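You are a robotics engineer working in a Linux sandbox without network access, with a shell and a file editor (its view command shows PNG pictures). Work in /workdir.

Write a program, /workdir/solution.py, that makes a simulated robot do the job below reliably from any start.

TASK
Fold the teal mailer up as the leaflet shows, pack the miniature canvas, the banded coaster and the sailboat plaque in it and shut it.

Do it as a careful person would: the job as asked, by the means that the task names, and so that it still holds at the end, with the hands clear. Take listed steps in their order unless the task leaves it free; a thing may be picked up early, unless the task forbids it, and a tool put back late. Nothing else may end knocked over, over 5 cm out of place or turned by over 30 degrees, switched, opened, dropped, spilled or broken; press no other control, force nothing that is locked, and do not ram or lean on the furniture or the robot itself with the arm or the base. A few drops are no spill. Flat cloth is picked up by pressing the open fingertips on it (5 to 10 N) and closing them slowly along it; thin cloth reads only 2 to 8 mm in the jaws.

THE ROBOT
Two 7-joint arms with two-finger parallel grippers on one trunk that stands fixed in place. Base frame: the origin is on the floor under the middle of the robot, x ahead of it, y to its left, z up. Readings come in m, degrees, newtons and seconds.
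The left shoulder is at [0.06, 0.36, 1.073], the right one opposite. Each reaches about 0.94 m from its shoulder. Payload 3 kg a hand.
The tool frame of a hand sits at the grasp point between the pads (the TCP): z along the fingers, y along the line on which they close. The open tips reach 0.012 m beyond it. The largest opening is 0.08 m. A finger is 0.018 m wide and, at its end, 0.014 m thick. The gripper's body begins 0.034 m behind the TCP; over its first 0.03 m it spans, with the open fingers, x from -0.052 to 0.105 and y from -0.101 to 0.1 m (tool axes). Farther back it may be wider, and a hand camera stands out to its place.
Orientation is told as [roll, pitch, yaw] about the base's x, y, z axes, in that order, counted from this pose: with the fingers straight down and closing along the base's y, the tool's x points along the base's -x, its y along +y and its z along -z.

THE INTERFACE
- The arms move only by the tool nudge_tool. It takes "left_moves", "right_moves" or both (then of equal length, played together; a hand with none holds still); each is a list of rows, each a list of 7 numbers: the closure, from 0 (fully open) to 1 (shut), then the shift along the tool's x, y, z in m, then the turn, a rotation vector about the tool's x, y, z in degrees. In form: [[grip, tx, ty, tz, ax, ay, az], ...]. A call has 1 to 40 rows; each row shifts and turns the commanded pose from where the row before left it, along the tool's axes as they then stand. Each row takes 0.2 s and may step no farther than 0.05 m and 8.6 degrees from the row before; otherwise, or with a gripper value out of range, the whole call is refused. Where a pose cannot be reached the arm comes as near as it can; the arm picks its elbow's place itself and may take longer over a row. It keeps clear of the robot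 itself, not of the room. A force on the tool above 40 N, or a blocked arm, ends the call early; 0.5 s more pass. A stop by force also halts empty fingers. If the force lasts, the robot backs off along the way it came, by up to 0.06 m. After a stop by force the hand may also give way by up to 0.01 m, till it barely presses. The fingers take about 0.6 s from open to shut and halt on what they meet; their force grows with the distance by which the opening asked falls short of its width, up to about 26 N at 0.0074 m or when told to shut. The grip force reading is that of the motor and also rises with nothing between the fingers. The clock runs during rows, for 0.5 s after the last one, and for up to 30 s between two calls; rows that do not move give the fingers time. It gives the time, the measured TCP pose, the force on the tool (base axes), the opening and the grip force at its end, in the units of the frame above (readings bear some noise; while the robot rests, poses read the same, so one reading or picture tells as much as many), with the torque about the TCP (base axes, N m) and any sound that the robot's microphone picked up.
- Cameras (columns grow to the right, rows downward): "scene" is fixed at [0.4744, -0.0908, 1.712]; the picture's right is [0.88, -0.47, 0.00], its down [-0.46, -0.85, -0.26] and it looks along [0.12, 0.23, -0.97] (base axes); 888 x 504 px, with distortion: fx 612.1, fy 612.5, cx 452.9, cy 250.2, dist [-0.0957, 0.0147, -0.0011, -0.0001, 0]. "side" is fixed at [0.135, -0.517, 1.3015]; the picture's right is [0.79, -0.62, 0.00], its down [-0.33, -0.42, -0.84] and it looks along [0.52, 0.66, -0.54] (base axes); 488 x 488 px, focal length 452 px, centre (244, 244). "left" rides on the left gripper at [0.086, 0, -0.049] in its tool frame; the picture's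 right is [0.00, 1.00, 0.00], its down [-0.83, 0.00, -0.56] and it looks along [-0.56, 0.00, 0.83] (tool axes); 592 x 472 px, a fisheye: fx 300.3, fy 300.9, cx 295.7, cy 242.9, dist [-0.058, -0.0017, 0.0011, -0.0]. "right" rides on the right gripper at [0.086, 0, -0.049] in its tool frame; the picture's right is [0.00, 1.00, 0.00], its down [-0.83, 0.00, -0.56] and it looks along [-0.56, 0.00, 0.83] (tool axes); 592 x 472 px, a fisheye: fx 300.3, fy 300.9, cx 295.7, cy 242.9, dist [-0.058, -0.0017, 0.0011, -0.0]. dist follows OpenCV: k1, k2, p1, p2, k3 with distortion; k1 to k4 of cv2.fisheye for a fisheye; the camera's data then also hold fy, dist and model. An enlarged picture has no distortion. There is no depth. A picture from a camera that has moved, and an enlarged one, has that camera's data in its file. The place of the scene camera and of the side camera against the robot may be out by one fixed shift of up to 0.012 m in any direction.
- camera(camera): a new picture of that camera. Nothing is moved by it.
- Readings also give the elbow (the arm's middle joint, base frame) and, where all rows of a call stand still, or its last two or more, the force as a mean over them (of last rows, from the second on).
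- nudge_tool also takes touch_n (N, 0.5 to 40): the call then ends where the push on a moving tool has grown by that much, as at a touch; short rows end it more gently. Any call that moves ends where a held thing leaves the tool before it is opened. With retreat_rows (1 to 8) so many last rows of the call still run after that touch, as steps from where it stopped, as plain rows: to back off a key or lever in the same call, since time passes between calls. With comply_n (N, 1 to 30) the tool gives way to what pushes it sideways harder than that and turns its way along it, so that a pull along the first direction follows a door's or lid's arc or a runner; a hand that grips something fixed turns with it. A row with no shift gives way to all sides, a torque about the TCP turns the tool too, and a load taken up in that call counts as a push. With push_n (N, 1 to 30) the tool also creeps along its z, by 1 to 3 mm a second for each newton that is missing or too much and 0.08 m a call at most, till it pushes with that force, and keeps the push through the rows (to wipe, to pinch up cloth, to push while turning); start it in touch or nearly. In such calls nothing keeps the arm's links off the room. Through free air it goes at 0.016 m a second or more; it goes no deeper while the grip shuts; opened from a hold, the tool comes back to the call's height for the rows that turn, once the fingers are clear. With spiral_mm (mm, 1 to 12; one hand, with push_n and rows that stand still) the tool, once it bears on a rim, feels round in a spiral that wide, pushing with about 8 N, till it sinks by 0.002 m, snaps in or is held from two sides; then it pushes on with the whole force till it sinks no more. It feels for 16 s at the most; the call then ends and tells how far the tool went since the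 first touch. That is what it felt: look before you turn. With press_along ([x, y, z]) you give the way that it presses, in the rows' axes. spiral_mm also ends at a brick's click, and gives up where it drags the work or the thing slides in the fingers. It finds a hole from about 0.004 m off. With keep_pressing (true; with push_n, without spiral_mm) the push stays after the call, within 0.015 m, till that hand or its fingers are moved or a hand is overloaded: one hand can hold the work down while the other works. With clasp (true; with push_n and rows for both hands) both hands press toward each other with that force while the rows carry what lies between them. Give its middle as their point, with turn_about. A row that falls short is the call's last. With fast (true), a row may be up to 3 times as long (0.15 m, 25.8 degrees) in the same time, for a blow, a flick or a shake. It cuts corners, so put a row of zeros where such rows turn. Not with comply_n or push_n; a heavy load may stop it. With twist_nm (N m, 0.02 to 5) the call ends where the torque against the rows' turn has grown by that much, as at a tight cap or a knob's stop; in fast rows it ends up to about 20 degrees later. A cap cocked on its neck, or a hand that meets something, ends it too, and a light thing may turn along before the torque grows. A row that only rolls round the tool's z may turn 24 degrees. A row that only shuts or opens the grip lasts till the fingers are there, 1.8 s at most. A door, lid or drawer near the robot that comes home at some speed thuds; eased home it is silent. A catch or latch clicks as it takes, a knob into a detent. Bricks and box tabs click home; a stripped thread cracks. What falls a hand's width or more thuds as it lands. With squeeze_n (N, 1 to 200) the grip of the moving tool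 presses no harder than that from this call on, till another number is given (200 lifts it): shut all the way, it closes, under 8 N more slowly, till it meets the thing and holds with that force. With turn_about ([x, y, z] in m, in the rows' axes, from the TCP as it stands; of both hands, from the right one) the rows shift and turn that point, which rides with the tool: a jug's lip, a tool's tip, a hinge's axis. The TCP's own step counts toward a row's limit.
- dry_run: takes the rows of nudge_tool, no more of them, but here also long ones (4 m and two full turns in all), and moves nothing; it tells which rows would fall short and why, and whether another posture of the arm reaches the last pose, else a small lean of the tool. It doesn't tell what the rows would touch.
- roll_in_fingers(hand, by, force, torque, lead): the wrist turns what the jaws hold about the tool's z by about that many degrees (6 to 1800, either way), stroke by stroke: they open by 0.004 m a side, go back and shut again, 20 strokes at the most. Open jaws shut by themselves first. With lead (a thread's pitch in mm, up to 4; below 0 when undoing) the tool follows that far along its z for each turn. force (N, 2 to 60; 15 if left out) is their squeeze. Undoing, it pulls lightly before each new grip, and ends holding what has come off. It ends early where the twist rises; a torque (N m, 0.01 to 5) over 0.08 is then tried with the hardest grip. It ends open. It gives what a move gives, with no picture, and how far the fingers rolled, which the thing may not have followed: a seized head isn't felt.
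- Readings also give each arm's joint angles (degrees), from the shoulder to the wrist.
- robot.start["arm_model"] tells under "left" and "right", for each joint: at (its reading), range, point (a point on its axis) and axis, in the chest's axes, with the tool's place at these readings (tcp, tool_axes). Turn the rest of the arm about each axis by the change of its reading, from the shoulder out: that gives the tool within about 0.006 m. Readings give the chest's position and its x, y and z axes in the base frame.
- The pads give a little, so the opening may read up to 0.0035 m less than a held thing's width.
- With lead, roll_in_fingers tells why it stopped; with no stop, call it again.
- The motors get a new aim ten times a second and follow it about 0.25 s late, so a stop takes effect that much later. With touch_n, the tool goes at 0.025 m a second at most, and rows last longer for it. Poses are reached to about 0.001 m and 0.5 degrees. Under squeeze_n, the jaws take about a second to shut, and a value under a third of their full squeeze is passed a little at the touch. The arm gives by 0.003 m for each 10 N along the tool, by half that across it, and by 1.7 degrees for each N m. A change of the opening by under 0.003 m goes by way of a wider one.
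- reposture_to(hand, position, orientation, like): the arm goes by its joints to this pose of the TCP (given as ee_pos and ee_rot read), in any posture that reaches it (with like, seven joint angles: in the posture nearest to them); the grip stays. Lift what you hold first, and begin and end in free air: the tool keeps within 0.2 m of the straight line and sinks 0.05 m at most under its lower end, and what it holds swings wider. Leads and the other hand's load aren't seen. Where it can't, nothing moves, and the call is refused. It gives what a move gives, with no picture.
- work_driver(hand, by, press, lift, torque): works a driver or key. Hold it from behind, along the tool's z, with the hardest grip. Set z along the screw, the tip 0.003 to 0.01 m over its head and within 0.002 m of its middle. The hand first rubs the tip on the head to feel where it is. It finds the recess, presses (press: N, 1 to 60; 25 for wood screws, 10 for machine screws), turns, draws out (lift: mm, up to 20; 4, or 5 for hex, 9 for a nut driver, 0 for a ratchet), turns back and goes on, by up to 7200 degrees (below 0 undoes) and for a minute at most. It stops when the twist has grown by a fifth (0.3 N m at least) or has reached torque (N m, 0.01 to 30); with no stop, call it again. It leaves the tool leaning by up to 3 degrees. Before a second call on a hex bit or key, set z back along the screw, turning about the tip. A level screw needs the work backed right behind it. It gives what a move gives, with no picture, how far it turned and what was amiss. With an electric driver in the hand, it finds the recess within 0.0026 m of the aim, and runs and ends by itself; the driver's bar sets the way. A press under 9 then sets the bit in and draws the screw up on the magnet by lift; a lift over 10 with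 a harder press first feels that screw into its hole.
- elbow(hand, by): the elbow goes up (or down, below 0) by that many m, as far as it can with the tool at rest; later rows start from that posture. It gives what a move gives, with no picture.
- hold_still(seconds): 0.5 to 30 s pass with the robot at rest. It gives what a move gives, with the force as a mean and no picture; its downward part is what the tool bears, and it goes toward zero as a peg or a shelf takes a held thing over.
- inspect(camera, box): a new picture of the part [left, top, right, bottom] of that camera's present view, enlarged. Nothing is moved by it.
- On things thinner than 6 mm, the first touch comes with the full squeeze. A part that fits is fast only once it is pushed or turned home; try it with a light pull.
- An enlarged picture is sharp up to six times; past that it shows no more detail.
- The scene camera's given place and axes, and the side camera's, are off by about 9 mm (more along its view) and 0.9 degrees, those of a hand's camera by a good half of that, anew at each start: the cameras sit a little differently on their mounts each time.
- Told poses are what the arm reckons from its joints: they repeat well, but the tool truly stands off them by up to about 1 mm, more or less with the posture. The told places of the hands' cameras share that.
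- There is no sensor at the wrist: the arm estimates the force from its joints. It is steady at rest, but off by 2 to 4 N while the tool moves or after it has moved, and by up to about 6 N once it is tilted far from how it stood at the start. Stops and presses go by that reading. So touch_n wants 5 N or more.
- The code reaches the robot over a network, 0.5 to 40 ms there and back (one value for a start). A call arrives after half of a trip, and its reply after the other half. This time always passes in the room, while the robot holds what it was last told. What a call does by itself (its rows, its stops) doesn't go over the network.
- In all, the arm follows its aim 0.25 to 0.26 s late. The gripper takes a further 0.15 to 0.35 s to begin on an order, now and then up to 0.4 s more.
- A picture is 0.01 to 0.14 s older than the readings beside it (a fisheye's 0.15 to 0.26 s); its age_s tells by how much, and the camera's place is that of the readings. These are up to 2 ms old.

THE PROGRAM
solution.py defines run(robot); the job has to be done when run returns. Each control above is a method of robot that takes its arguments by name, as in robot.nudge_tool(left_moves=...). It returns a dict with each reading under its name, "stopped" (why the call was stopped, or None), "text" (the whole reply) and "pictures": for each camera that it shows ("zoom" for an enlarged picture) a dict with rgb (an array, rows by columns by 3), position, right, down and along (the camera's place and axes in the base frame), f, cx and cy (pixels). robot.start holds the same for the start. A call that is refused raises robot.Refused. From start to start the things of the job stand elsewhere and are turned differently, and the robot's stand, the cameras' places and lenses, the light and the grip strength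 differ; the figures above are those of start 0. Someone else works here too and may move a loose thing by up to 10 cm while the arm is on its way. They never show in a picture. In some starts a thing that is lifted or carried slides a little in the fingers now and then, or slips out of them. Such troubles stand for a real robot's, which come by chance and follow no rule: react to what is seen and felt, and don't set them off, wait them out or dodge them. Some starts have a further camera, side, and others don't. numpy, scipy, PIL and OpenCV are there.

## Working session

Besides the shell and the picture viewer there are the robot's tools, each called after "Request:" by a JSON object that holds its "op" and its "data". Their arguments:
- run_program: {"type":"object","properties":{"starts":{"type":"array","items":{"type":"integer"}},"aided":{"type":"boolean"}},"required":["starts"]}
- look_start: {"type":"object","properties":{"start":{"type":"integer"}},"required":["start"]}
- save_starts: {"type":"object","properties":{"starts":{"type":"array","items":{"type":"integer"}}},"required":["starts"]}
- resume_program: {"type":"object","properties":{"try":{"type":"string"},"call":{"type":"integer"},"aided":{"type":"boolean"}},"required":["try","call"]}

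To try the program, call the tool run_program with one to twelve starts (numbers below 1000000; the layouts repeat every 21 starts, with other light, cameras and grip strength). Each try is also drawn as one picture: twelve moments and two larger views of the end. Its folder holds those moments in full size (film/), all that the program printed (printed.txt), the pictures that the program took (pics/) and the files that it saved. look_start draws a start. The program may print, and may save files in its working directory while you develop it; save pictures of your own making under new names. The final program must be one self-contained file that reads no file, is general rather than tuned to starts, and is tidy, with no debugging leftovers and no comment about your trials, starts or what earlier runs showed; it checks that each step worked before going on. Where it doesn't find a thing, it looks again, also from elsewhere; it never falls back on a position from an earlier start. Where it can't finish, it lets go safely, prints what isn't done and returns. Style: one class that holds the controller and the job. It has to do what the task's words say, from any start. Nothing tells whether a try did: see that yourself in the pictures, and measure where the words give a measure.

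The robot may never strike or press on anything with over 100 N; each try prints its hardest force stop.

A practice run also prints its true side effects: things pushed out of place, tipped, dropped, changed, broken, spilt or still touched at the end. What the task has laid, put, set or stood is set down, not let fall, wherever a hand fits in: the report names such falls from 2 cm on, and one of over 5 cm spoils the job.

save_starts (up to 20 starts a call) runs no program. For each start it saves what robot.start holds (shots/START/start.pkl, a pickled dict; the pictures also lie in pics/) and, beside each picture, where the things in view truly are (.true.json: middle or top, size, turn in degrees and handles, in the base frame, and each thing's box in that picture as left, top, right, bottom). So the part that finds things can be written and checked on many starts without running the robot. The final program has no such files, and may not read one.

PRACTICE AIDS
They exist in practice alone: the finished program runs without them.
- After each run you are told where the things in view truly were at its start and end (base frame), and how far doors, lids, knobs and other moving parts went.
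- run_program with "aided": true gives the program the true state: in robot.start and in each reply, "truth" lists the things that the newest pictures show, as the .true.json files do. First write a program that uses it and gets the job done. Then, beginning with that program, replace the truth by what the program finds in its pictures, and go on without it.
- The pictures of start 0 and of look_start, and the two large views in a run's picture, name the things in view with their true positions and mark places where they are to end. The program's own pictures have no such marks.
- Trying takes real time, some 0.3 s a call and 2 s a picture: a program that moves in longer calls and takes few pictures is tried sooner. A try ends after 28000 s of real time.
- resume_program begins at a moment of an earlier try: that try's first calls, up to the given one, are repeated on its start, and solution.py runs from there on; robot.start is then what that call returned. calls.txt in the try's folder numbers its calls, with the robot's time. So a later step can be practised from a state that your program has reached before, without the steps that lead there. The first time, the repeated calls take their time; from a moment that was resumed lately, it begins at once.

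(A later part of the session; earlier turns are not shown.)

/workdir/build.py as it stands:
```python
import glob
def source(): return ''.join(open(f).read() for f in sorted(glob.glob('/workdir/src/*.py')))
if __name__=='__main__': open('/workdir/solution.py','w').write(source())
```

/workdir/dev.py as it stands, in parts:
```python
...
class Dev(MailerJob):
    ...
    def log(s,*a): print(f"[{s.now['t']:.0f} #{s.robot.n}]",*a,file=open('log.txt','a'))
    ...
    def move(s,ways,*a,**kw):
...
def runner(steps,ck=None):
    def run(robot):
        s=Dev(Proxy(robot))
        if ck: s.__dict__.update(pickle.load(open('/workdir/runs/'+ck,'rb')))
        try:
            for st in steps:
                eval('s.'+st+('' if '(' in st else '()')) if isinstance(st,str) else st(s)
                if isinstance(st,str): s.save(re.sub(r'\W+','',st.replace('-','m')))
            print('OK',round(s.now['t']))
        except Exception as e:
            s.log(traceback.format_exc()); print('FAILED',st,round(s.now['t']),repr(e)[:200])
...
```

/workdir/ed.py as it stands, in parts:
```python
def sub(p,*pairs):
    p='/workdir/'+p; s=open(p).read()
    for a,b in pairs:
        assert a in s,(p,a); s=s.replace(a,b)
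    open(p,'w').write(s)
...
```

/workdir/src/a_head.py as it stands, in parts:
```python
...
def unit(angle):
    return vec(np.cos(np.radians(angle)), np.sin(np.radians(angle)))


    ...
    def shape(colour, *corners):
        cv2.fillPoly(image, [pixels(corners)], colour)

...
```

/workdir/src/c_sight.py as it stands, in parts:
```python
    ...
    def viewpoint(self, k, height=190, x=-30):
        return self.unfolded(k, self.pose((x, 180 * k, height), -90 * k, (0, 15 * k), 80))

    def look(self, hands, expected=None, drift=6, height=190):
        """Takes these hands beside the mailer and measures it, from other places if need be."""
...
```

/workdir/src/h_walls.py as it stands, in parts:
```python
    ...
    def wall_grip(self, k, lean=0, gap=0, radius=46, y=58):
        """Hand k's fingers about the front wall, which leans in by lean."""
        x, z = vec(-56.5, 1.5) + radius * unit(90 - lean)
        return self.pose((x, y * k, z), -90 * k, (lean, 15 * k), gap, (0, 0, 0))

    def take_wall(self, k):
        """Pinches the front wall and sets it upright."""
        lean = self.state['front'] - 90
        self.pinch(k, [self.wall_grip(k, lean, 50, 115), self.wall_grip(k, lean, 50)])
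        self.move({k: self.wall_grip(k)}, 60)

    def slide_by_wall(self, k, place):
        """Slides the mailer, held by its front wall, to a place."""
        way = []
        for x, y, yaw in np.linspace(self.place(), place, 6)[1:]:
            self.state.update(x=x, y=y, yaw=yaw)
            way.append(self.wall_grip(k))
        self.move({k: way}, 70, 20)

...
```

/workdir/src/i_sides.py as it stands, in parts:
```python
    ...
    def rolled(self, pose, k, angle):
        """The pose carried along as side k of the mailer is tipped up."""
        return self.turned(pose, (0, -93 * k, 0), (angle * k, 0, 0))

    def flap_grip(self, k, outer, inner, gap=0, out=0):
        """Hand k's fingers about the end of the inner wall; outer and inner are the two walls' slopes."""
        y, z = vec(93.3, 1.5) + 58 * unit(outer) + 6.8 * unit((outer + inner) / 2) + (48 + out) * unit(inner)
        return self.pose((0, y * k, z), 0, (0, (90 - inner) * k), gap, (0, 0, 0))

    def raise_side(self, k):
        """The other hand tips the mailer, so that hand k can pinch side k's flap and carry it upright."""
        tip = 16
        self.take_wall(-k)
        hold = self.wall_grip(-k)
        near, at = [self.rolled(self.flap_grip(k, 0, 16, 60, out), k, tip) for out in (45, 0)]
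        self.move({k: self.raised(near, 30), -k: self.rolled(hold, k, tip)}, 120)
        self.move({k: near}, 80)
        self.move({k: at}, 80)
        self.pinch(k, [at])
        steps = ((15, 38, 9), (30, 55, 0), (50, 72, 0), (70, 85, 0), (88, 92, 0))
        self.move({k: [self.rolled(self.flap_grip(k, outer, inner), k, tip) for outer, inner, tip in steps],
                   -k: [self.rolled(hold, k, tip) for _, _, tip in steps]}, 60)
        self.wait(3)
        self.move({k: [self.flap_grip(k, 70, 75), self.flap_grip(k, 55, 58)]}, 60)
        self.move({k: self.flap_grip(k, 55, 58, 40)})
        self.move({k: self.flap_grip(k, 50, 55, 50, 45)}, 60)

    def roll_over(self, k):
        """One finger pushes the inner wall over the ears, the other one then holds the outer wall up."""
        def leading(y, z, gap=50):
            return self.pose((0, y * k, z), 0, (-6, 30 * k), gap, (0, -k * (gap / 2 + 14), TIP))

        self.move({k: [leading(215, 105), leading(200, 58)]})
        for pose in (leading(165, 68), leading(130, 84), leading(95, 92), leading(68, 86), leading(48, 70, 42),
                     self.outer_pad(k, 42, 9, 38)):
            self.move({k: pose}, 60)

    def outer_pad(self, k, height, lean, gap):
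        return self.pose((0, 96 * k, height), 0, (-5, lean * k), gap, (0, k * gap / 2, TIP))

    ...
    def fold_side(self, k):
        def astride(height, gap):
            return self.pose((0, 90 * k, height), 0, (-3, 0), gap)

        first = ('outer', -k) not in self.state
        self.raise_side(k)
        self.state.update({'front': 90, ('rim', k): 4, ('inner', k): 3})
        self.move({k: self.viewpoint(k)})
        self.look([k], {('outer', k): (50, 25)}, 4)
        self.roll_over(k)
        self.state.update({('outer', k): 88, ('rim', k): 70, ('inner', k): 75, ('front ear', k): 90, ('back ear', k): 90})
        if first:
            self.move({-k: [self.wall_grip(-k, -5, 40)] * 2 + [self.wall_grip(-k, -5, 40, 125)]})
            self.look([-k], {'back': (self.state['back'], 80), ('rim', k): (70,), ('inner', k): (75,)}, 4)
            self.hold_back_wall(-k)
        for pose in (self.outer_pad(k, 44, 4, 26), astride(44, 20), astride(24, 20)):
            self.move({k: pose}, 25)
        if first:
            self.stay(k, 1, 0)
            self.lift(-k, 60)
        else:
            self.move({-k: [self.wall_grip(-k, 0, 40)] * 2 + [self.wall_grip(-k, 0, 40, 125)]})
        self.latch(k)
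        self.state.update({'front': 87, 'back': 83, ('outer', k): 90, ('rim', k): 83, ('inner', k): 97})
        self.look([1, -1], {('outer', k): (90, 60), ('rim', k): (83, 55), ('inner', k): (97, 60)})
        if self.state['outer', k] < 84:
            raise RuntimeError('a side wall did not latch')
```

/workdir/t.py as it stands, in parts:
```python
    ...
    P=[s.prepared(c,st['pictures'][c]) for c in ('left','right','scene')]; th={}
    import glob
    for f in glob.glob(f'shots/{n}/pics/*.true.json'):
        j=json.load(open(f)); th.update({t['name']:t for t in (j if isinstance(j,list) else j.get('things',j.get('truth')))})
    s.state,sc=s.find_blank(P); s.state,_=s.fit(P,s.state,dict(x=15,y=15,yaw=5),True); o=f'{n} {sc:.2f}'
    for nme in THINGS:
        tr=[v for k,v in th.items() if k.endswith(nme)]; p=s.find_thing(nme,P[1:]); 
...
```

```bash
cd /workdir; grep -E "raise_side|take_wall|pinch" runs/099_start11/log.txt | sed 's/ q\[[^]]*\]//g' | tail -26 | cut -c1-170; cat src/j_pack.py src/k_lid.py
```

```text
[227 #140]   pinch<take_wall |L [-65 55 35] F[-2 -1 0] op49.8
[228 #141]   pinch<take_wall |L [-64 55 35] F[-1 -1 -2] op2.8
[229 #142]   take_wall<raise_side |L [-56 54 36] F[-2 -1 -1] op2.8
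[232 #143]   raise_side<fold_side |R [ 0 -216 145] F[-1 3 -2] op59.6 |L [-56 66 45] F[-4 -1 3] op2.8
[233 #144]   raise_side<fold_side |R [ 0 -216 114] F[-1 3 -1] op59.6
[234 #145]   raise_side<fold_side |R [ 0 -178 90] F[-2 1 -1] op59.6
[235 #146]   pinch<raise_side |R [ 0 -178 90] F[-2 1 -2] op59.6
[236 #147]   pinch<raise_side |R [ 0 -178 91] F[-2 1 -3] op2.5
[240 #148]   raise_side<fold_side |R [ 0 -94 104] F[-1 -3 5] op2.8 |L [-57 55 35] F[-1 2 -2] op2.8
[245 #150]   raise_side<fold_side |R [ 0 -151 86] F[-2 -3 7] op2.8
[246 #151]   raise_side<fold_side |R [ -1 -147 82] F[-2 2 -2] op39.8
[247 #152]   raise_side<fold_side |R [ 0 -181 117] F[ 1 1 -2] op49.8
[309 #193]   pinch<take_wall |R [-61 -54 36] F[-2 2 -1] op49.8
[311 #194]   pinch<take_wall |R [-58 -56 35] F[-2 2 0] op2.8
[311 #195]   take_wall<raise_side |R [-57 -54 35] F[-1 2 -1] op2.8
[314 #196]   raise_side<fold_side |L [ 0 216 144] F[-1 -2 -1] op59.9 |R [-56 -66 45] F[-1 2 -1] op2.8
[315 #197]   raise_side<fold_side |L [ 0 215 115] F[-3 1 -2] op59.9
[316 #198]   raise_side<fold_side |L [ 1 179 91] F[-3 -2 -2] op59.9
[317 #199]   pinch<raise_side |L [ 0 178 90] F[-3 0 0] op59.9
[319 #200]   pinch<raise_side |L [ 0 177 91] F[-4 -2 0] op2.8
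[324 #203]   raise_side<fold_side |L [ 0 94 101] F[-1 -1 0] op0.0 |R [-56 -56 38] F[-1 -3 5] op2.8
[324 #203]   raise_side<fold_side |L [ 0 94 101] F[-1 -1 0] op0.0 |R [-56 -56 38] F[-1 -3 5] op2.8
[324 #203]   raise_side<fold_side |L [ 0 94 101] F[-1 -1 0] op0.0 |R [-56 -56 38] F[-1 -3 5] op2.8
[329 #205]   raise_side<fold_side |L [ 0 149 85] F[-3 0 0] op0.0
[330 #206]   raise_side<fold_side |L [ 1 150 84] F[-3 -1 -1] op40.0
[332 #207]   raise_side<fold_side |L [ -1 180 117] F[-2 -1 -1] op50.1

    # ------------------------------------------------------------------ packing

    def shift_tray(self, place):
        k = 1
        self.travel(k, self.wall_grip(k, 0, 50, 115), 150)
        self.take_wall(k)
        self.slide_by_wall(k, place)
        self.move({k: [self.wall_grip(k, 0, 40)] * 2 + [self.wall_grip(k, 0, 40, 125)]})
        self.look([k], {'front': (88,)})

    def make_room(self):
        """Slides the tray away from the things on the table if the hand could not get at one of them."""
        grips = [self.grip_pose(name, place, 0) for name, place in self.things.items()]
        hands = np.vstack([self.spread(BODY, grip, grip[3]) for grip in grips])

        def cramp(places):
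            inside = abs(hands - places[..., None, :] - (8, 0)) - (68, 131)
            return np.maximum(15 - inside.max(-1).min(-1), 0)

        if cramp(self.place()[:2]) > 5:
            self.shift_tray(self.best_place(
                lambda p: 20 * cramp(p) + self.crowding(TRAY, p, 0) + self.overhang(TRAY, p, 0, 0)
                + 40 * self.stretch(-1, p + (10, 60)) + 40 * np.maximum(430 - p[..., 0], 0), self.place()))
            self.rest(1)

    def in_tray(self, name):
        """Where a thing lies on the tray's floor, as the right hand's camera sees it; None if it does not."""
        for x, y in ((-5, 0), (10, -30), (10, 30)):
            self.move({-1: self.pose((x, y, 125), 0, (-8, 0), 80)})
            place = self.find_thing(name, self.snap('right'), self.world((0, 0, 0)), 70, CARD)
            if place is not None and (abs(self.local((*place[:2], TABLE))[:2]) < (50, 80)).all():
                return self.local((*place[:2], TABLE))[:2]
        return None

    def stow(self, name):
        """Carries the held thing low round the tray and sets it in. The hand leans so that its body clears the walls."""
        (x, y), width = SPOTS[name], THINGS[name][GRIP_TURN[name] == 0]
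        k, here = np.sign(y), self.where(-1)
        start = self.local(here[:3])
        way = [self.pose((-20, -190, 29), 0), self.pose((-20, -160, 72), 0)]
        if start[0] > -20:
            aside = self.over(self.world((start[0], min(start[1], -255), 0)), 29, here[3], gap=0)
            way = [aside, self.pose((-20, -255, 29), 0)] + way
        if not self.carry(name, way[:-1]):
            return False
        held = self.find_thing(name, self.snap('right'), self.where(-1), 20, 26)
        if held is not None:
            x -= np.clip(self.local((*held[:2], TABLE))[0] + 20, -8, 12)

        def spot(height, lean=12, inward=0, gap=0):
            return self.pose((x, y - inward * k, height), 0, (0, -lean * k), gap, (0, 0, TIP + 3))

        way = [way[-1], self.pose((min(x, 0), y, 72), 0)]
        if not (self.carry(name, way) and self.carry(name, [spot(60, 6, 3), spot(30, 12, 3)], 60)):
            return False
        self.set_down(name, spot(3.5 + width / 2 * np.sin(np.radians(12))), width + 8)
        self.move({-1: [spot(30, 12, 4, width + 8), spot(75, 6, 6, width + 8)]})
        return True

    def push_coaster(self, place):
        """Pushes the coaster to the back wall, which the hand's body keeps it from being set down at."""
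        def behind(x, height):
            return self.pose((x, place[1], height), 0, (0, 12))

        x = max(place[0] - 42, -42)
        self.move({-1: [behind(x, 85), behind(x, 40), behind(x, 12)]}, 100)
        self.move({-1: behind(-15, 12)}, 40)
        self.move({-1: [behind(-22, 14), behind(-22, 85)]})

    def pack(self, name):
        for _ in range(4):
            self.make_room()
            if not self.pick(name):
                continue
            if not self.stow(name):
                self.things[name][:2] = self.where(-1)[:2]
                self.stay(-1, 0.8, 60)
                self.lift(-1, 100)
                if abs(self.local(self.where(-1)[:3])[1]) > 170:
                    continue
            place = self.in_tray(name)
            if place is not None:
                if name == 'coaster' and place[0] < 17:
                    self.push_coaster(place)
                del self.things[name]
                return
        raise RuntimeError(f'the {name} could not be packed')

    def pack_all(self):
        self.rest(1, -1)
        pictures = self.snap('scene')
        for name, last in self.things.items():
            place = self.find_thing(name, pictures, last)
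            self.things[name] = last if place is None else place
        for name in THINGS:
            self.pack(name)
            self.measure(['right', 'scene'], drift=3)

    # ------------------------------------------------------------------ the lid

    def tilt(self):
        """How far the lid leans over the tray."""
        return self.state['back'] + self.state['lid'] - 90

    def on_lid(self, tilt, up, ahead, y=0, back=None):
        """The point that lies up along the lid, at this tilt, and ahead of its inner face."""
        x, z = vec(56.6, 1.5) + 58 * unit(back or self.state['back']) + up * unit(90 + tilt) + ahead * unit(180 + tilt)
        return vec(x, y, z)

    def both(self, way, speed=180):
        self.move({k: way(k) for k in HAND}, speed)

    def bend_wings(self):
        """Both hands pinch the wings and start their creases."""
        def grip(k, angle, gap=0, out=0):
            pose = self.pose(self.on_lid(tilt, 74, 0, 114 * k), -90 * k, (0, 35 * k), gap, (0, 0, out))
            pose = self.turned(pose, self.on_lid(tilt, 74, 0, 82 * k), (0, 0, angle * k))
            return self.turned(pose, self.on_lid(tilt, 74, 0), (0, -tilt, 0))

        tilt = self.tilt()
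        self.both(lambda k: [grip(k, 0, 50, 70), grip(k, 0, 50)])
        self.both(lambda k: grip(k, 0))
        self.both(lambda k: [grip(k, angle) for angle in (15, 30, 42, 52)], 60)
        self.both(lambda k: [grip(k, 38), grip(k, 24)], 60)
        self.both(lambda k: [grip(k, 24, 30), grip(k, 24, 30, 45)], 60)

    def astride_lid(self, k, tilt, y, ahead, gap):
        """Hand k comes from the side, with its front pad this far ahead of the lid."""
        return self.pose(self.on_lid(tilt, 70, ahead - gap / 2, y * k), -90 * k, (0, 68 * k), gap)

    def let_go_wing(self, k, tilt):
        self.move({k: [self.astride_lid(k, tilt, *step) for step in ((52, 30, 40), (56, 60, 70), (56, 60, 70), (130, 60, 70))]}, 60)

    def clamp_wings(self, tilt):
        """The front fingers sweep the wings in; both hands then clamp them flat on the lid, which sets them square."""
        self.both(lambda k: [self.astride_lid(k, tilt, 150, 9, 58)] * 2)
        for step in ((130, 10, 58), (118, 25, 58), (102, 35, 58), (86, 37, 58), (71, 35, 58), (70, 27, 38), (60, 28, 34), (50, 27, 30)):
            self.both(lambda k: self.astride_lid(k, tilt, *step), 50)
        self.both(lambda k: [self.opened(self.astride_lid(k, tilt, 50, 4.5, 6), 0)] * 8, 50)

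    def astride_tuck(self, tilt, tuck, back=None):
        """The left hand's fingertips on the outside of lid and tuck flap, either side of their crease."""
        lean, down, along = 20 - 0.6 * tilt, -unit(90 + tilt), unit(90 + tilt + tuck)
        corner = self.on_lid(tilt, 109.4, 0, 0, back)[::2] - 1.5 * (down + along) / abs(np.linalg.det([down, along]))
        on_tuck, on_lid = np.linalg.solve(np.c_[along, -down], 40 * unit(180 - lean))
        x, z = corner + (on_tuck * along + on_lid * down) / 2
        return self.pose((x, 0, z), -90, (lean, 0), 40)

    def fold_tuck(self, tilt):
        """The left hand sweeps the tuck flap over, no farther than need be: its spring holds the lid shut."""
        def sweep(angle, radius, edge):
            up, ahead = radius * unit(angle) + 1.5 * unit(angle - 90)
            return self.pose(self.on_lid(tilt, 109.4 + up, ahead), -90, (15, 0), 40, (0, -20 - edge, TIP))

        self.move({1: [self.pose((40, 190, 210), -90, (0, 45), 40), self.pose((85, 110, 255), -90, (10, 15), 40),
                       self.raised(sweep(-15, 46, 14), 35), sweep(-12, 44, 14)]})
        self.move({1: [sweep(*step) for step in ((10, 44, 14), (35, 45, 14), (55, 45, 14), (75, 46, 14), (90, 35, 0), (100, 38, 0))]}, 60)
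        self.move({1: self.astride_tuck(tilt, 106)}, 30)

    def lower_lid(self):
        """Carries lid and tuck flap down into the tray and presses the lid home."""
        def pressing(tilt, lean):
            return self.pose(self.on_lid(tilt, 74, -1.5, 0, 88), -90, (lean, 0), 60, (0, 30, TIP))

        for tilt, tuck in ((8, 106), (15, 106), (30, 106), (45, 106), (58, 108), (64, 108), (71, 106)):
            self.move({1: self.astride_tuck(tilt, tuck, 88)}, 50)
        for tilt, lean in ((73, -8), (80, 3), (85, 8)):
            self.move({1: pressing(tilt, lean)}, 30)
        self.move({1: pressing(95, 8)}, 10, touch_n=15)
        self.wait(3)
        self.lift(1, 70)

    def shut(self):
        self.look([1, -1], height=220)
        if np.linalg.norm((self.place() - self.bench) * (1, 1, 6)) > 50:
            self.shift_tray(self.bench)
            self.look([1, -1], height=220)
        self.bend_wings()
        self.look([1, -1], {('wing', k): (23,) for k in HAND}, height=220)
        tilt = self.tilt()
        self.clamp_wings(tilt)
        self.let_go_wing(1, tilt)
        self.fold_tuck(tilt)
        self.let_go_wing(-1, tilt)
        self.move({-1: self.pose((0, -260, 180), 90, (0, -45), 70)})
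        self.lower_lid()
        self.state.update({'back': 90, 'tuck': 88, ('wing', 1): 95, ('wing', -1): 95})
        self.look([1, -1], {'lid': (90, 75, 55, 30)}, 15)
        if self.tilt() < 86:
            raise RuntimeError('the lid did not stay shut')
```

```bash
cd /workdir; cat ed.py | head -20; python3 - <<'E'
from ed import *
sub('src/i_sides.py',
('''        tip = 16
        self.take_wall(-k)
        hold = self.wall_grip(-k)
        near, at = [self.rolled(self.flap_grip(k, 0, 16, 60, out), k, tip) for out in (45, 0)]
''','''        start = max(self.state.get(('outer', k), 0), 0)
        tip = np.clip(24 - start, 0, 16)
        hold = self.wall_grip(-k)
        near, at = [self.rolled(self.flap_grip(k, start, start + max(tip, 6), 60, out), k, tip) for out in (45, 0)]
'''),
('''        steps = ((15, 38, 9), (30, 55, 0), (50, 72, 0), (70, 85, 0), (88, 92, 0))
''','''        steps = [step for step in ((15, 38, 9), (30, 55, 0), (50, 72, 0), (70, 85, 0), (88, 92, 0)) if step[0] > start + 8]
'''),
('''        self.move({k: [leading(215, 105), leading(200, 58)]})
        for pose in (leading(165, 68), leading(130, 84), leading(95, 92), leading(68, 86), leading(48, 70, 42),
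                     self.outer_pad(k, 42, 9, 38)):
            self.move({k: pose}, 60)
''','''        y, z = vec(93, 0) + 124 * unit(self.state['outer', k] - 16)
        self.move({k: [leading(y + 25, z + 50), leading(y + 5, z)]})
        self.move({k: [leading(y - 25, z), leading(165, 68), leading(130, 84), leading(95, 92), leading(68, 86),
                       leading(48, 70, 42), self.outer_pad(k, 42, 9, 38)]}, 60)
'''),
('''        self.raise_side(k)
        self.state.update({'front': 90, ('rim', k): 4, ('inner', k): 3})
        self.move({k: self.viewpoint(k)})
        self.look([k], {('outer', k): (50, 25)}, 4)
        self.roll_over(k)
''','''        self.take_wall(-k)
        self.state.update({'front': 90, ('rim', k): 4, ('inner', k): 3})
        for _ in range(3):
            self.raise_side(k)
            self.move({k: self.viewpoint(k)})
            self.look([k], {('outer', k): (50, 25, 5)}, 4)
            if self.state['outer', k] > 37:
                break
        else:
            raise RuntimeError('a side wall did not stay up')
        self.roll_over(k)
'''),
('''            self.move({-k: [self.wall_grip(-k, -5, 40)] * 2 + [self.wall_grip(-k, -5, 40, 125)]})
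''','''            self.let_go_wall(-k)
'''),
('''            self.move({-k: [self.wall_grip(-k, 0, 40)] * 2 + [self.wall_grip(-k, 0, 40, 125)]})
''','''            self.let_go_wall(-k)
'''))
sub('src/h_walls.py',
('''    def slide_by_wall(self''','''    def let_go_wall(self, k):
        self.move({k: [self.wall_grip(k, -3, 40)] * 2 + [self.wall_grip(k, -3, 40, 78, 64), self.wall_grip(k, -3, 40, 125, 130)]})

    def slide_by_wall(self'''))
sub('src/j_pack.py',
('''        self.move({k: [self.wall_grip(k, 0, 40)] * 2 + [self.wall_grip(k, 0, 40, 125)]})
''','''        self.let_go_wall(k)
'''))
E
grep CHECKPOINT runs/099_start1*/log.txt | cut -c1-200 | grep -E "fold_side|ears"
cat > solution.py <<'E'
import dev
run=dev.runner(['fold_side(1)','pack_all','shut'],'099_start11/ck_fold_sidem1.pkl')
E
```

```text
def sub(p,*pairs):
    p='/workdir/'+p; s=open(p).read()
    for a,b in pairs:
        assert a in s,(p,a); s=s.replace(a,b)
    open(p,'w').write(s)
def cut(p,a,b,new):
    p='/workdir/'+p; s=open(p).read(); i=s.index(a); j=s.index(b,i+1) if b else len(s); open(p,'w').write(s[:i]+new+s[j:])
runs/099_start11/log.txt:[225 #139] CHECKPOINT fold_ears 139 {'x': 480, 'y': 129, 'yaw': 3, 'Lo': 0, 'Lt': 0, 'Li': 0, 'Rt': 0, 'Ri': 0, 'eLF': 71, 'eLB': 66, 'eRF': 75, 'eRB': 66, 'wL': 0, 'wR': 0}
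runs/099_start11/log.txt:[307 #192] CHECKPOINT fold_sidem1 192 {'x': 483, 'y': 128, 'yaw': 3, 'Lt': 0, 'Li': 0, 'Ro': 90, 'Rt': 84, 'Ri': 96, 'eLF': 71, 'eLB': 65, 'eRF': 89, 'eRB': 89, 'wL': 0, 'wR':
runs/099_start15/log.txt:[229 #139] CHECKPOINT fold_ears 139 {'x': 681, 'y': 78, 'yaw': -1, 'Lo': 0, 'Lt': 0, 'Li': 0, 'Rt': 0, 'Ri': 0, 'eLF': 74, 'eLB': 67, 'eRF': 74, 'eRB': 66, 'wL': 0, 'wR': 0}
runs/099_start15/log.txt:[313 #193] CHECKPOINT fold_sidem1 193 {'x': 685, 'y': 76, 'yaw': -1, 'Lt': 0, 'Li': 0, 'Ro': 90, 'Rt': 85, 'Ri': 94, 'eLF': 74, 'eLB': 63, 'eRF': 89, 'eRB': 89, 'wL': 0, 'wR':
```

```bash
cd /workdir; python3 - <<'E'
from ed import *
sub('dev.py',("""        if ck: s.__dict__.update(pickle.load(open('/workdir/runs/'+ck,'rb')))
""","""        if ck:
            import glob
            found=[(abs(int(m[1])-robot.start['t']),f[:-7]+'ck_'+m[3]+'.pkl',int(m[2])) for pat in ck.split() for f in glob.glob(f'/workdir/runs/{pat}*/log.txt') for m in re.finditer(r'\\[(\\d+) #(\\d+)\\] CHECKPOINT (\\w+)',open(f).read())]
            dt,path,s.robot.n=min(found); print('resumed',path[14:],round(dt,1)); s.__dict__.update(pickle.load(open(path,'rb')))
"""))
E
cat > solution.py <<'E'
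import dev
run=dev.runner(['fold_side(1)','pack_all','shut'],'099')
E
```

```text
(no output)
```

Request:
{"op": "resume_program", "data": {"try": "099_start11", "call": 192, "aided": true}}

```text
start 11: the program crashed; ended at 307 s after 0 calls; force stops 0; side effects: none; picture: runs/100_start11/film.png
truly, at the start (base frame, m): teal mailer middle [0.391, 0.138, 0.741], turned -91.0 degrees; miniature canvas middle [0.67, -0.128, 0.748], turned -156.0 degrees; teal mailer inside top [0.395, 0.138, 0.743], turned -91.0 degrees; banded coaster middle [0.64, -0.042, 0.748], turned 84.0 degrees; sailboat plaque middle [0.455, -0.146, 0.749], turned 91.0 degrees; teal mailer left back ear middle [0.478, 0.251, 0.741], turned to 0.0 degrees (shut 90.0, open 0.0); teal mailer left lid wing middle [0.564, 0.238, 0.741], turned to 0.0 degrees (shut 90.0, open 0.0); teal mailer left wall top middle [0.394, 0.293, 0.741], turned to 0.0 degrees (shut 90.0, open 0.0); teal mailer left outer wall middle [0.394, 0.261, 0.741], turned to -0.0 degrees (shut 90.0, open 0.0); teal mailer left inner wall middle [0.395, 0.325, 0.741], turned to 0.0 degrees (shut 90.0, open 0.0); teal mailer back wall middle [0.476, 0.136, 0.741], turned to -0.0 degrees (shut 90.0, open 0.0); teal mailer lid middle [0.56, 0.134, 0.741], turned to -0.0 degrees (shut 90.0, open 0.0); holed disc middle [0.535, 0.459, 0.75], turned -90.0 degrees; teal mailer tuck flap middle [0.64, 0.132, 0.741], turned to -0.0 degrees (shut 90.0, open 0.0); top knob middle [0.37, 0.464, 0.76], turned -90.0 degrees; teal mailer left front ear middle [0.309, 0.255, 0.741], turned to -0.0 degrees (shut 90.0, open 0.0)
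truly, at the end (base frame, m): teal mailer middle [0.483, 0.128, 0.741], turned -87.0 degrees; miniature canvas middle [0.67, -0.128, 0.748], turned -156.0 degrees; teal mailer inside top [0.487, 0.128, 0.743], turned -87.0 degrees; banded coaster middle [0.64, -0.042, 0.748], turned 84.0 degrees; sailboat plaque middle [0.455, -0.146, 0.749], turned 91.0 degrees; teal mailer right lid wing middle [0.561, 0.029, 0.854], turned to 4.9 degrees (shut 90.0, open 0.0); teal mailer left lid wing middle [0.551, 0.235, 0.854], turned to -0.0 degrees (shut 90.0, open 0.0); teal mailer right wall top middle [0.488, 0.038, 0.8], turned to 83.6 degrees (shut 90.0, open 0.0); teal mailer left front ear middle [0.442, 0.224, 0.771], turned to 70.9 degrees (shut 90.0, open 0.0); teal mailer right front ear middle [0.454, 0.036, 0.772], turned to 89.4 degrees (shut 90.0, open 0.0); teal mailer right outer wall middle [0.488, 0.034, 0.771], turned to 89.5 degrees (shut 90.0, open 0.0); teal mailer right inner wall middle [0.488, 0.041, 0.772], turned to 95.7 degrees (shut 90.0, open 0.0); teal mailer left inner wall middle [0.473, 0.314, 0.745], turned to 0.4 degrees (shut 90.0, open 0.0); teal mailer left back ear middle [0.515, 0.23, 0.771], turned to 65.2 degrees (shut 90.0, open 0.0); teal mailer left wall top middle [0.475, 0.282, 0.743], turned to 0.4 degrees (shut 90.0, open 0.0); teal mailer right back ear middle [0.523, 0.04, 0.772], turned to 89.4 degrees (shut 90.0, open 0.0)
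truly, parts that move: teal mailer left back ear turns from 90 (shut) to 0 (open) degrees: 0 at the start, -0.2 to 118.3 on the way, 65.2 at the end; teal mailer left lid wing turns from 90 (shut) to 0 (open) degrees: 0 at the start, 0 to 0.1 on the way, -0 at the end; teal mailer left wall top turns from 90 (shut) to 0 (open) degrees: 0 at the start, -0.7 to 0.4 on the way, 0.4 at the end; teal mailer left outer wall turns from 90 (shut) to 0 (open) degrees: -0 at the start, -1.3 to 15.1 on the way, 1.6 at the end; teal mailer left inner wall turns from 90 (shut) to 0 (open) degrees: 0 at the start, 0 to 0.8 on the way, 0.4 at the end; teal mailer back wall turns from 90 (shut) to 0 (open) degrees: -0 at the start, -0 to 90.4 on the way, 83.7 at the end; teal mailer lid turns from 90 (shut) to 0 (open) degrees: -0 at the start, -4.7 to 3.3 on the way, -4.7 at the end; teal mailer tuck flap turns from 90 (shut) to 0 (open) degrees: -0 at the start, -0 to 0.2 on the way, 0.2 at the end
Traceback (most recent call last):
  File "solution.py", line 1, in <module>
    import dev
ModuleNotFoundError: No module named 'dev'
```

Request:
{"op": "resume_program", "data": {"try": "099_start15", "call": 193, "aided": true}}

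```text
start 15: the program crashed; ended at 313 s after 0 calls; force stops 0; side effects: none; picture: runs/101_start15/film.png
truly, at the start (base frame, m): teal mailer middle [0.627, 0.126, 0.741], turned -135.0 degrees; miniature canvas middle [0.643, -0.197, 0.748], turned -137.0 degrees; teal mailer inside top [0.63, 0.124, 0.743], turned -135.0 degrees; banded coaster middle [0.539, -0.149, 0.748], turned 45.0 degrees; sailboat plaque middle [0.46, -0.086, 0.749], turned 117.0 degrees; teal mailer front wall middle [0.567, 0.187, 0.741], turned to 0.0 degrees (shut 90.0, open 0.0); teal mailer left front ear middle [0.648, 0.267, 0.741], turned to -0.0 degrees (shut 90.0, open 0.0); teal mailer left outer wall middle [0.713, 0.213, 0.741], turned to -0.0 degrees (shut 90.0, open 0.0); teal mailer right front ear middle [0.486, 0.104, 0.741], turned to -0.0 degrees (shut 90.0, open 0.0); teal mailer left wall top middle [0.736, 0.236, 0.741], turned to 0.0 degrees (shut 90.0, open 0.0); teal mailer left inner wall middle [0.759, 0.259, 0.741], turned to 0.0 degrees (shut 90.0, open 0.0); teal mailer right outer wall middle [0.541, 0.04, 0.741], turned to -0.0 degrees (shut 90.0, open 0.0); teal mailer back wall middle [0.688, 0.066, 0.741], turned to -0.0 degrees (shut 90.0, open 0.0); teal mailer right lid wing middle [0.675, -0.067, 0.741], turned to 0.0 degrees (shut 90.0, open 0.0); teal mailer left back ear middle [0.768, 0.148, 0.741], turned to 0.0 degrees (shut 90.0, open 0.0); teal mailer right wall top middle [0.518, 0.017, 0.741], turned to 0.0 degrees (shut 90.0, open 0.0)
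truly, at the end (base frame, m): teal mailer middle [0.685, 0.076, 0.741], turned -91.0 degrees; miniature canvas middle [0.643, -0.197, 0.748], turned -137.0 degrees; teal mailer inside top [0.689, 0.076, 0.743], turned -91.0 degrees; banded coaster middle [0.539, -0.149, 0.748], turned 45.0 degrees; sailboat plaque middle [0.46, -0.086, 0.749], turned 117.0 degrees; teal mailer right lid wing middle [0.747, -0.028, 0.855], turned to 6.3 degrees (shut 90.0, open 0.0); teal mailer left lid wing middle [0.754, 0.178, 0.855], turned to 0.1 degrees (shut 90.0, open 0.0); teal mailer right wall top middle [0.683, -0.014, 0.8], turned to 85.3 degrees (shut 90.0, open 0.0); teal mailer left front ear middle [0.652, 0.174, 0.772], turned to 73.5 degrees (shut 90.0, open 0.0); teal mailer right front ear middle [0.648, -0.013, 0.772], turned to 89.4 degrees (shut 90.0, open 0.0); teal mailer right outer wall middle [0.683, -0.017, 0.771], turned to 89.5 degrees (shut 90.0, open 0.0); teal mailer left inner wall middle [0.689, 0.263, 0.745], turned to 0.2 degrees (shut 90.0, open 0.0); teal mailer right inner wall middle [0.683, -0.01, 0.772], turned to 94.0 degrees (shut 90.0, open 0.0); teal mailer left back ear middle [0.724, 0.176, 0.771], turned to 63.2 degrees (shut 90.0, open 0.0); teal mailer left wall top middle [0.689, 0.231, 0.744], turned to 0.3 degrees (shut 90.0, open 0.0); teal mailer right back ear middle [0.717, -0.015, 0.771], turned to 89.4 degrees (shut 90.0, open 0.0)
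truly, parts that move: teal mailer front wall turns from 90 (shut) to 0 (open) degrees: 0 at the start, -37.4 to 139.1 on the way, 83.9 at the end; teal mailer left front ear turns from 90 (shut) to 0 (open) degrees: -0 at the start, -7.3 to 131.5 on the way, 73.5 at the end; teal mailer left outer wall turns from 90 (shut) to 0 (open) degrees: -0 at the start, -1.7 to 15.6 on the way, 1.9 at the end; teal mailer right front ear turns from 90 (shut) to 0 (open) degrees: -0 at the start, -6.2 to 131.1 on the way, 89.4 at the end; teal mailer left wall top turns from 90 (shut) to 0 (open) degrees: 0 at the start, -0.4 to 0.4 on the way, 0.3 at the end; teal mailer left inner wall turns from 90 (shut) to 0 (open) degrees: 0 at the start, 0 to 0.4 on the way, 0.2 at the end; teal mailer right outer wall turns from 90 (shut) to 0 (open) degrees: -0 at the start, -0.7 to 90.5 on the way, 89.5 at the end; teal mailer back wall turns from 90 (shut) to 0 (open) degrees: -0 at the start, -0 to 91.1 on the way, 85.1 at the end
Traceback (most recent call last):
  File "solution.py", line 1, in <module>
    import dev
ModuleNotFoundError: No module named 'dev'
```

```bash
cd /workdir; cat > stub.sh <<'E'
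#!/bin/bash
# stub.sh "steps" [ck patterns]
cat > /workdir/solution.py <<F
import sys; sys.path.insert(0,'/workdir'); import dev
run=dev.runner($1,${2:+'$2'})
F
E
sed -i "s/\${2:+'\$2'}/'\$2'/" stub.sh; chmod +x stub.sh; ./stub.sh "['fold_side(1)','pack_all','shut']" 099; cat solution.py
```

```text
import sys; sys.path.insert(0,'/workdir'); import dev
run=dev.runner(['fold_side(1)','pack_all','shut'],'099')
```

Request:
{"op": "resume_program", "data": {"try": "099_start15", "call": 193, "aided": true}}

```text
start 15: the program ran to its end; ended at 465 s after 115 calls; force stops 0; side effects: none; picture: runs/102_start15/film.png
truly, at the start (base frame, m): teal mailer middle [0.627, 0.126, 0.741], turned -135.0 degrees; miniature canvas middle [0.643, -0.197, 0.748], turned -137.0 degrees; teal mailer inside top [0.63, 0.124, 0.743], turned -135.0 degrees; banded coaster middle [0.539, -0.149, 0.748], turned 45.0 degrees; sailboat plaque middle [0.46, -0.086, 0.749], turned 117.0 degrees; teal mailer front wall middle [0.567, 0.187, 0.741], turned to 0.0 degrees (shut 90.0, open 0.0); teal mailer left front ear middle [0.648, 0.267, 0.741], turned to -0.0 degrees (shut 90.0, open 0.0); teal mailer left outer wall middle [0.713, 0.213, 0.741], turned to -0.0 degrees (shut 90.0, open 0.0); teal mailer right front ear middle [0.486, 0.104, 0.741], turned to -0.0 degrees (shut 90.0, open 0.0); teal mailer left wall top middle [0.736, 0.236, 0.741], turned to 0.0 degrees (shut 90.0, open 0.0); teal mailer left inner wall middle [0.759, 0.259, 0.741], turned to 0.0 degrees (shut 90.0, open 0.0); teal mailer right outer wall middle [0.541, 0.04, 0.741], turned to -0.0 degrees (shut 90.0, open 0.0); teal mailer back wall middle [0.688, 0.066, 0.741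], turned to -0.0 degrees (shut 90.0, open 0.0); teal mailer right lid wing middle [0.675, -0.067, 0.741], turned to 0.0 degrees (shut 90.0, open 0.0); teal mailer left back ear middle [0.768, 0.148, 0.741], turned to 0.0 degrees (shut 90.0, open 0.0); teal mailer right wall top middle [0.518, 0.017, 0.741], turned to 0.0 degrees (shut 90.0, open 0.0)
truly, at the end (base frame, m): teal mailer middle [0.686, 0.08, 0.741], turned -91.0 degrees; miniature canvas middle [0.643, -0.197, 0.748], turned -137.0 degrees; teal mailer inside top [0.69, 0.08, 0.743], turned -91.0 degrees; banded coaster middle [0.704, 0.041, 0.751], turned 43.0 degrees; sailboat plaque middle [0.66, 0.05, 0.752], turned 89.0 degrees; teal mailer left front ear middle [0.655, 0.171, 0.77], turned to 89.5 degrees (shut 90.0, open 0.0); teal mailer front wall middle [0.628, 0.082, 0.77], turned to 87.8 degrees (shut 90.0, open 0.0); teal mailer left wall top middle [0.688, 0.171, 0.8], turned to 83.0 degrees (shut 90.0, open 0.0); teal mailer left inner wall middle [0.688, 0.167, 0.772], turned to 96.3 degrees (shut 90.0, open 0.0); teal mailer left outer wall middle [0.688, 0.174, 0.771], turned to 89.5 degrees (shut 90.0, open 0.0); teal mailer tuck flap middle [0.761, 0.079, 0.934], turned to 0.1 degrees (shut 90.0, open 0.0); teal mailer left lid wing middle [0.756, 0.182, 0.855], turned to 0.0 degrees (shut 90.0, open 0.0); teal mailer lid middle [0.753, 0.079, 0.854], turned to -0.2 degrees (shut 90.0, open 0.0); teal mailer left back ear middle [0.722, 0.17, 0.771], turned to 89.4 degrees (shut 90.0, open 0.0); teal mailer right front ear middle [0.651, -0.009, 0.77], turned to 89.5 degrees (shut 90.0, open 0.0); teal mailer right wall top middle [0.684, -0.01, 0.8], turned to 77.5 degrees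 (shut 90.0, open 0.0)
truly, parts that move: teal mailer front wall turns from 90 (shut) to 0 (open) degrees: 0 at the start, 0 to 90 on the way, 87.8 at the end; teal mailer left front ear turns from 90 (shut) to 0 (open) degrees: -0 at the start, -0 to 89.5 on the way, 89.5 at the end; teal mailer left outer wall turns from 90 (shut) to 0 (open) degrees: -0 at the start, -0 to 89.9 on the way, 89.5 at the end; teal mailer right front ear turns from 90 (shut) to 0 (open) degrees: -0 at the start, -0 to 89.5 on the way, 89.5 at the end; teal mailer left wall top turns from 90 (shut) to 0 (open) degrees: 0 at the start, 0 to 94.5 on the way, 83 at the end; teal mailer left inner wall turns from 90 (shut) to 0 (open) degrees: 0 at the start, -8.8 to 107.5 on the way, 96.3 at the end; teal mailer right outer wall turns from 90 (shut) to 0 (open) degrees: -0 at the start, -0 to 89.6 on the way, 89.6 at the end; teal mailer back wall turns from 90 (shut) to 0 (open) degrees: -0 at the start, -0 to 85.1 on the way, 84.4 at the end
resumed 099_start15/ck_fold_sidem1.pkl 0.4
FAILED pack_all 465 RuntimeError('the plaque was not found')
```

```bash
cd /workdir; grep -E "THING|CHECK" runs/102_start15/log.txt | cut -c1-150; cat src/f_things.py src/d_table.py; ls runs/102_start15/pics | tail -22
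```

```text
[371 #228] CHECKPOINT fold_side1 228 {'x': 685, 'y': 76, 'yaw': -1, 'Lo': 90, 'Lt': 83, 'Li': 96, 'Ro': 90, 'Rt': 78, 'Ri': 102, 'eLF': 90, 'eLB': 89,
[378 #232] THING coaster 0.88 [ 537.5 -150.5    0. ] [ -1.5  -1.5 -45. ]
[378 #232] THING plaque 0.74 [458.622 -86.212 118.   ] [-1.378 -0.212  1.   ]
[378 #232] THING canvas 0.86 [ 641.9927 -197.2211  222.    ] [-1.0073 -0.2211 -1.    ]
[382 #235] THING coaster 0.86 [ 538.  -148.5    0. ] [ -1.    0.5 -45. ]
[385 #238] THING coaster 0.93 [ 539.  -148.5    0. ] [  0.    0.5 -45. ]
[392 #245] THING coaster 0.77 [ 664.3 -113.4    0. ] [  3.3   0.6 -44. ]
[404 #254] THING coaster 0.8 [688.5  39.5   0. ] [ -0.5   0.5 -43. ]
[414 #263] THING plaque 0.77 [458.6135 -85.094  117.    ] [-1.3865  0.906   0.    ]
[416 #266] THING plaque 0.78 [459.879  -84.2828 116.    ] [-0.121   1.7172 -1.    ]
[425 #273] THING plaque 0.64 None 
[436 #282] THING plaque 0.56 None 
[438 #285] THING plaque 0.54 None 
[440 #288] THING plaque 0.57 None 
[445 #291] THING plaque 0.29 None 
[449 #296] THING plaque 0.33 None 
[455 #299] THING plaque 0.0 None 
[458 #302] THING plaque 0.0 None 
[462 #305] THING plaque 0.0 None 
[465 #308] THING plaque 0.0 None 

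    # ------------------------------------------------------------------ the things

    def search_thing(self, name):
        """Looks for a thing all over the table: with the scene camera, then from several places."""
        self.rest(1, -1)
        place = self.find_thing(name, self.snap('scene', 'right', 'left'))
        for spot in ((420, -120), (600, -120), (560, 120), (420, 200)):
            if place is None:
                self.travel(-1, self.over(spot, 280, 0), 280)
                place = self.find_thing(name, self.snap('right'))
        if place is None:
            raise RuntimeError(f'the {name} was not found')
        self.things[name] = place

    def grip_pose(self, name, place, height):
        """The right hand's pose over a thing, turned so that its fingers are clear of the other things."""
        width = THINGS[name][GRIP_TURN[name] == 0]
        gap = min(width + 18, 80)
        yaws = np.arange(-60, 91, 15) if name == 'coaster' else [wrap(place[2] + GRIP_TURN[name] - 20, 180) + 20]

        def cost(yaw):
            fingers = self.spread(mirrored([(-9, gap / 2 + 14), (9, gap / 2 + 14), (0, gap / 2)]), place, yaw)
            apart = min([self.thing_distance(other, at, fingers).min() for other, at in self.things.items()
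                         if other != name] + [self.hand_room(place, yaw), 15])
            return abs(yaw) - 20 * apart

        return self.over(place, height, min(yaws, key=cost), gap=gap)

    def approach(self, name):
        """Brings the right hand just over a thing, following it if it has been moved."""
        self.travel(-1, self.grip_pose(name, self.things[name], 110), 240)
        for _ in range(6):
            last, place = self.things[name], self.find_thing(name, self.snap('right'), self.things[name])
            if place is None:
                self.search_thing(name)
                self.travel(-1, self.grip_pose(name, self.things[name], 110), 240)
                continue
            self.things[name] = place
            if np.linalg.norm((place - last)[:2]) < 5 and self.where(-1)[2] < TABLE + 70:
                return
            self.move({-1: self.grip_pose(name, place, 34)})
        raise RuntimeError(f'the hand did not get over the {name}')

    def holds(self, name):
        return abs(self.reading(-1, 'opening') * 1000 + 1 - THINGS[name][GRIP_TURN[name] == 0]) < 4.5

    def pick(self, name):
        """Takes a thing from the table. Returns whether the fingers hold it."""
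        self.approach(name)
        pose = self.grip_pose(name, self.things[name], 3)
        self.move({-1: self.raised(pose, 24)})
        if not self.move({-1: pose}, 14, touch_n=9):
            self.move({-1: self.opened(pose, 0)})
            if self.holds(name) and self.carry(name, [self.opened(self.raised(pose, 26), 0)]):
                return True
        self.stay(-1, 0.8, pose[6])
        self.lift(-1, 60)
        return False

    def carry(self, name, way, speed=140, **options):
        """Moves the hand that holds a thing. Returns whether it still holds it."""
        try:
            self.move({-1: way}, speed, carrying=True, **options)
        except Blocked as error:
            if 'left the tool' not in str(error):
                raise
            return False
        return self.holds(name)

    def set_down(self, name, pose, gap):
        """Lowers the held thing to pose, or till it bears, and lets go. Returns whether it was held till then."""
        held = self.carry(name, [self.raised(pose, 12)], 60) and self.carry(name, [self.raised(pose, -2)], 8, touch_n=6)
        self.stay(-1, 0.8, gap)
        return held

    def park(self, name, apart):
        """Sets a thing down off the mailer's way."""
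        self.rest(1)
        for _ in range(4):
            if self.pick(name):
                place, here = self.parking(name, apart), self.where(-1)
                goal = self.over(place, 3, wrap(place[2] + GRIP_TURN[name] - 20, 180) + 20, gap=0)
                gap = self.grip_pose(name, place, 0)[6]
                if self.carry(name, [self.raised(goal, here[2] - goal[2])]) and self.set_down(name, goal, gap):
                    self.things[name] = place
                    return self.lift(-1, 60)
                self.things[name][:2] = self.where(-1)[:2]
        raise RuntimeError(f'the {name} could not be moved out of the way')
    # ------------------------------------------------------------------ the table

    def snap(self, *cameras):
        self.wait(0.5)
        return [self.prepared(name, self.robot.camera(camera=name)['pictures'][name]) for name in cameras]

    def top_view(self, picture, layer, centre, size, step, height, yaw=0):
        """A layer of the picture laid on the level plane at this height; rows run along y, columns along x."""
        x, y = np.meshgrid(*[(np.arange(n) - (n - 1) / 2) * step for n in size])
        points = np.c_[x.ravel(), y.ravel(), np.zeros(x.size)] @ spin(yaw).T + vec(*centre[:2], TABLE + height)
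        return self.sample(picture[layer], self.project(picture, points).reshape(*x.shape, 2))

    def table_map(self, picture, layer):
        centre = vec(*MAP_CORNER) + (vec(*MAP_CELLS) - 1) / 2 * CELL
        return self.top_view(picture, layer, centre, MAP_CELLS, CELL, 0)

    @staticmethod
    def cells(points):
        return (np.asarray(points)[..., :2] - MAP_CORNER) / CELL

    def footprint(self, state):
        """The mailer seen from above, as a mask on the table's map."""
        mask = np.zeros(MAP_CELLS[::-1], np.uint8)
        for name, (rotation, offset) in self.placed_panels(state).items():
            if name:
                cv2.fillPoly(mask, [np.round(self.cells(OUTLINES[name] @ rotation.T + offset)).astype(np.int32)], 1)
        return mask

    def find_blank(self, pictures):
        """The flat blank's rough place, and how well it matches there (0 to 1)."""
        seen = sum(self.table_map(p, 'valid') for p in pictures)
        teal = sum(self.table_map(p, 'valid') * (self.table_map(p, 'teal') > 0.2) for p in pictures)
        teal = cv2.resize(np.minimum(2 * teal / np.maximum(seen, 1), 1), None, fx=0.5, fy=0.5, interpolation=cv2.INTER_AREA)
        teal = np.pad(teal, 62)
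        best = []
        for yaw in range(-180, 180, 3):
            middle = dict(x=MAP_CORNER[0] + 124.5 * CELL, y=MAP_CORNER[1] + 124.5 * CELL, yaw=yaw)
            shape = cv2.resize(self.footprint(middle)[:250, :250].astype(np.float32), (125, 125), interpolation=cv2.INTER_AREA)
            kernel = 2 * shape - cv2.dilate(shape, np.ones((13, 13)))
            _, score, _, cell = cv2.minMaxLoc(cv2.matchTemplate(teal, kernel, cv2.TM_CCORR) / shape.sum())
            best.append((score, *(MAP_CORNER + (vec(*cell) * 2 + 0.5) * CELL), yaw))
        score, x, y, yaw = max(best)
        return dict(x=x, y=y, yaw=yaw), score

    def find_thing(self, name, pictures, near=None, radius=130, height=0):
        """Place [x, y, yaw] of a thing that stands at this height, by its top face; None if it is not seen."""
        height += THINGS[name][2]
        centre, radius = ((600, 0), 450) if near is None else (near, radius)

        def search(picture, centre, radius, step, yaws):
            face, found = painted(name, step), []
            size = np.array(face.shape[1::-1]) + 2 * round(radius / step)
            for yaw in yaws if name != 'coaster' else [0]:
                view = self.top_view(picture, 'smooth', centre, size, step, height, yaw)
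                scores = np.mean([cv2.matchTemplate(seen, wanted, cv2.TM_CCOEFF_NORMED)
                                  for seen, wanted in zip(details(view, step), details(face, step))], 0)
                _, score, _, cell = cv2.minMaxLoc(scores * (scores < 0.99))
                offset = (vec(*cell) - (len(scores) - 1) / 2) * step
                found.append((score, *(centre[:2] + spin(yaw)[:2, :2] @ offset), yaw))
            return max(found)

        found = []
        for picture in pictures:
            _, x, y, yaw = search(picture, vec(*centre), radius, 3, range(0, 360, 10))
            _, x, y, yaw = search(picture, vec(x, y), 6, 1, yaw + np.arange(-9, 10, 3))
            found.append(search(picture, vec(x, y), 1.5, 0.5, yaw + np.arange(-2, 2.1)))
        score, *place = max(found)
        self.score = score
        return vec(*place) if score > 0.66 else None

    def map_table(self, pictures):
        """Finds the table's edges and what stands on it, from the colour of the wood round the blank."""
        blank = self.footprint(self.state)
        apart = ndimage.distance_transform_edt(1 - blank) * CELL
        votes, voters = 0, 0
        for picture in pictures:
            colour, valid = self.table_map(picture, 'smooth') + 1, self.table_map(picture, 'clear') > 0.9
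            ring = valid & (apart > 8) & (apart < 60) & (colour[..., 0] > 1.1 * colour[..., 2])
            if ring.sum() > 300:
                ratio = np.log(colour / np.median(colour[ring], 0))
                wood = ((abs(ratio[..., 0] - ratio[..., 2]) < 0.2) & (abs(ratio[..., 0] - ratio[..., 1]) < 0.08)
                        & (abs(ratio[..., 1]) < 0.5))
                votes, voters = votes + (wood & valid), voters + valid
        if not np.any(votes):
            raise RuntimeError('the table was not seen')
        wood = ndimage.binary_opening(votes > 0.55 * voters, np.ones((5, 5)))
        labels, _ = ndimage.label(wood | (apart < 8))
        wood &= labels == labels[blank > 0][0]
        rim = np.argwhere(wood & ~ndimage.binary_erosion(wood))[:, ::-1] * CELL + MAP_CORNER

        def edge(angle):
            depth = rim @ unit(angle)
            offset = np.median(depth[depth < np.percentile(depth, 1) + 6])
            return (abs(depth - offset) < 3).sum(), unit(angle), offset

        angle = max(np.arange(-45, 45, 0.5), key=lambda a: sum(edge(a + turned)[0] for turned in (-90, 0, 90)))
        edges = [edge(angle + turned) for turned in (-90, 0, 90)]
        self.edges = [(normal, offset) for count, normal, offset in edges if count * CELL > 120]
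        places = np.stack(np.meshgrid(*map(np.arange, MAP_CELLS)), -1) * CELL + MAP_CORNER
        free = (votes > 0.25 * voters) | (apart < 12) | (self.support(places) < 12)
        for name, place in self.things.items():
            free |= self.thing_distance(name, place, places) < 22
        blocked = ndimage.binary_opening(~free, np.ones((5, 5))) | (places[..., 0] < 185)
        self.room = (ndimage.distance_transform_edt(~blocked) * CELL).astype(np.float32)

    def support(self, points):
        """How far points lie inside the table's edges."""
        return np.min([points[..., :2] @ normal - offset for normal, offset in self.edges], 0)

    @staticmethod
    def thing_distance(name, place, points):
        inside = abs((points[..., :2] - place[:2]) @ spin(place[2])[:2, :2]) - vec(*THINGS[name][:2]) / 2
        return np.linalg.norm(np.maximum(inside, 0), axis=-1)

322_right.json
322_right.png
325_right.json
325_right.png
328_right.json
328_right.png
331_right.json
331_right.png
334_scene.json
334_scene.png
335_right.json
335_right.png
336_left.json
336_left.png
339_right.json
339_right.png
342_right.json
342_right.png
345_right.json
345_right.png
348_right.json
348_right.png
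```

```bash
cd /workdir; ls runs/102_start15/pics/*.png | xargs -n1 basename | tr '\n' ' '; cat > mont.py <<'E'
import sys,cv2,numpy as np
ims=[cv2.imread(f) for f in sys.argv[1:]]; h=400
ims=[cv2.resize(i,(int(i.shape[1]*h/i.shape[0]),h)) for i in ims]
rows=[np.hstack(ims[i:i+3]) for i in range(0,len(ims),3)]; w=max(r.shape[1] for r in rows)
cv2.imwrite('/workdir/v/a.png',np.vstack([np.pad(r,((0,0),(0,w-r.shape[1]),(0,0))) for r in rows]))
E
cd runs/102_start15/pics; python3 /workdir/mont.py $(ls *right.png | tail -15 | head -9)
```

```text
229_scene.png 247_left.png 248_scene.png 264_left.png 265_right.png 266_scene.png 270_scene.png 273_right.png 276_right.png 283_right.png 293_right.png 298_right.png 299_scene.png 302_right.png 305_right.png 312_right.png 322_right.png 325_right.png 328_right.png 331_right.png 334_scene.png 335_right.png 336_left.png 339_right.png 342_right.png 345_right.png 348_right.png 
```

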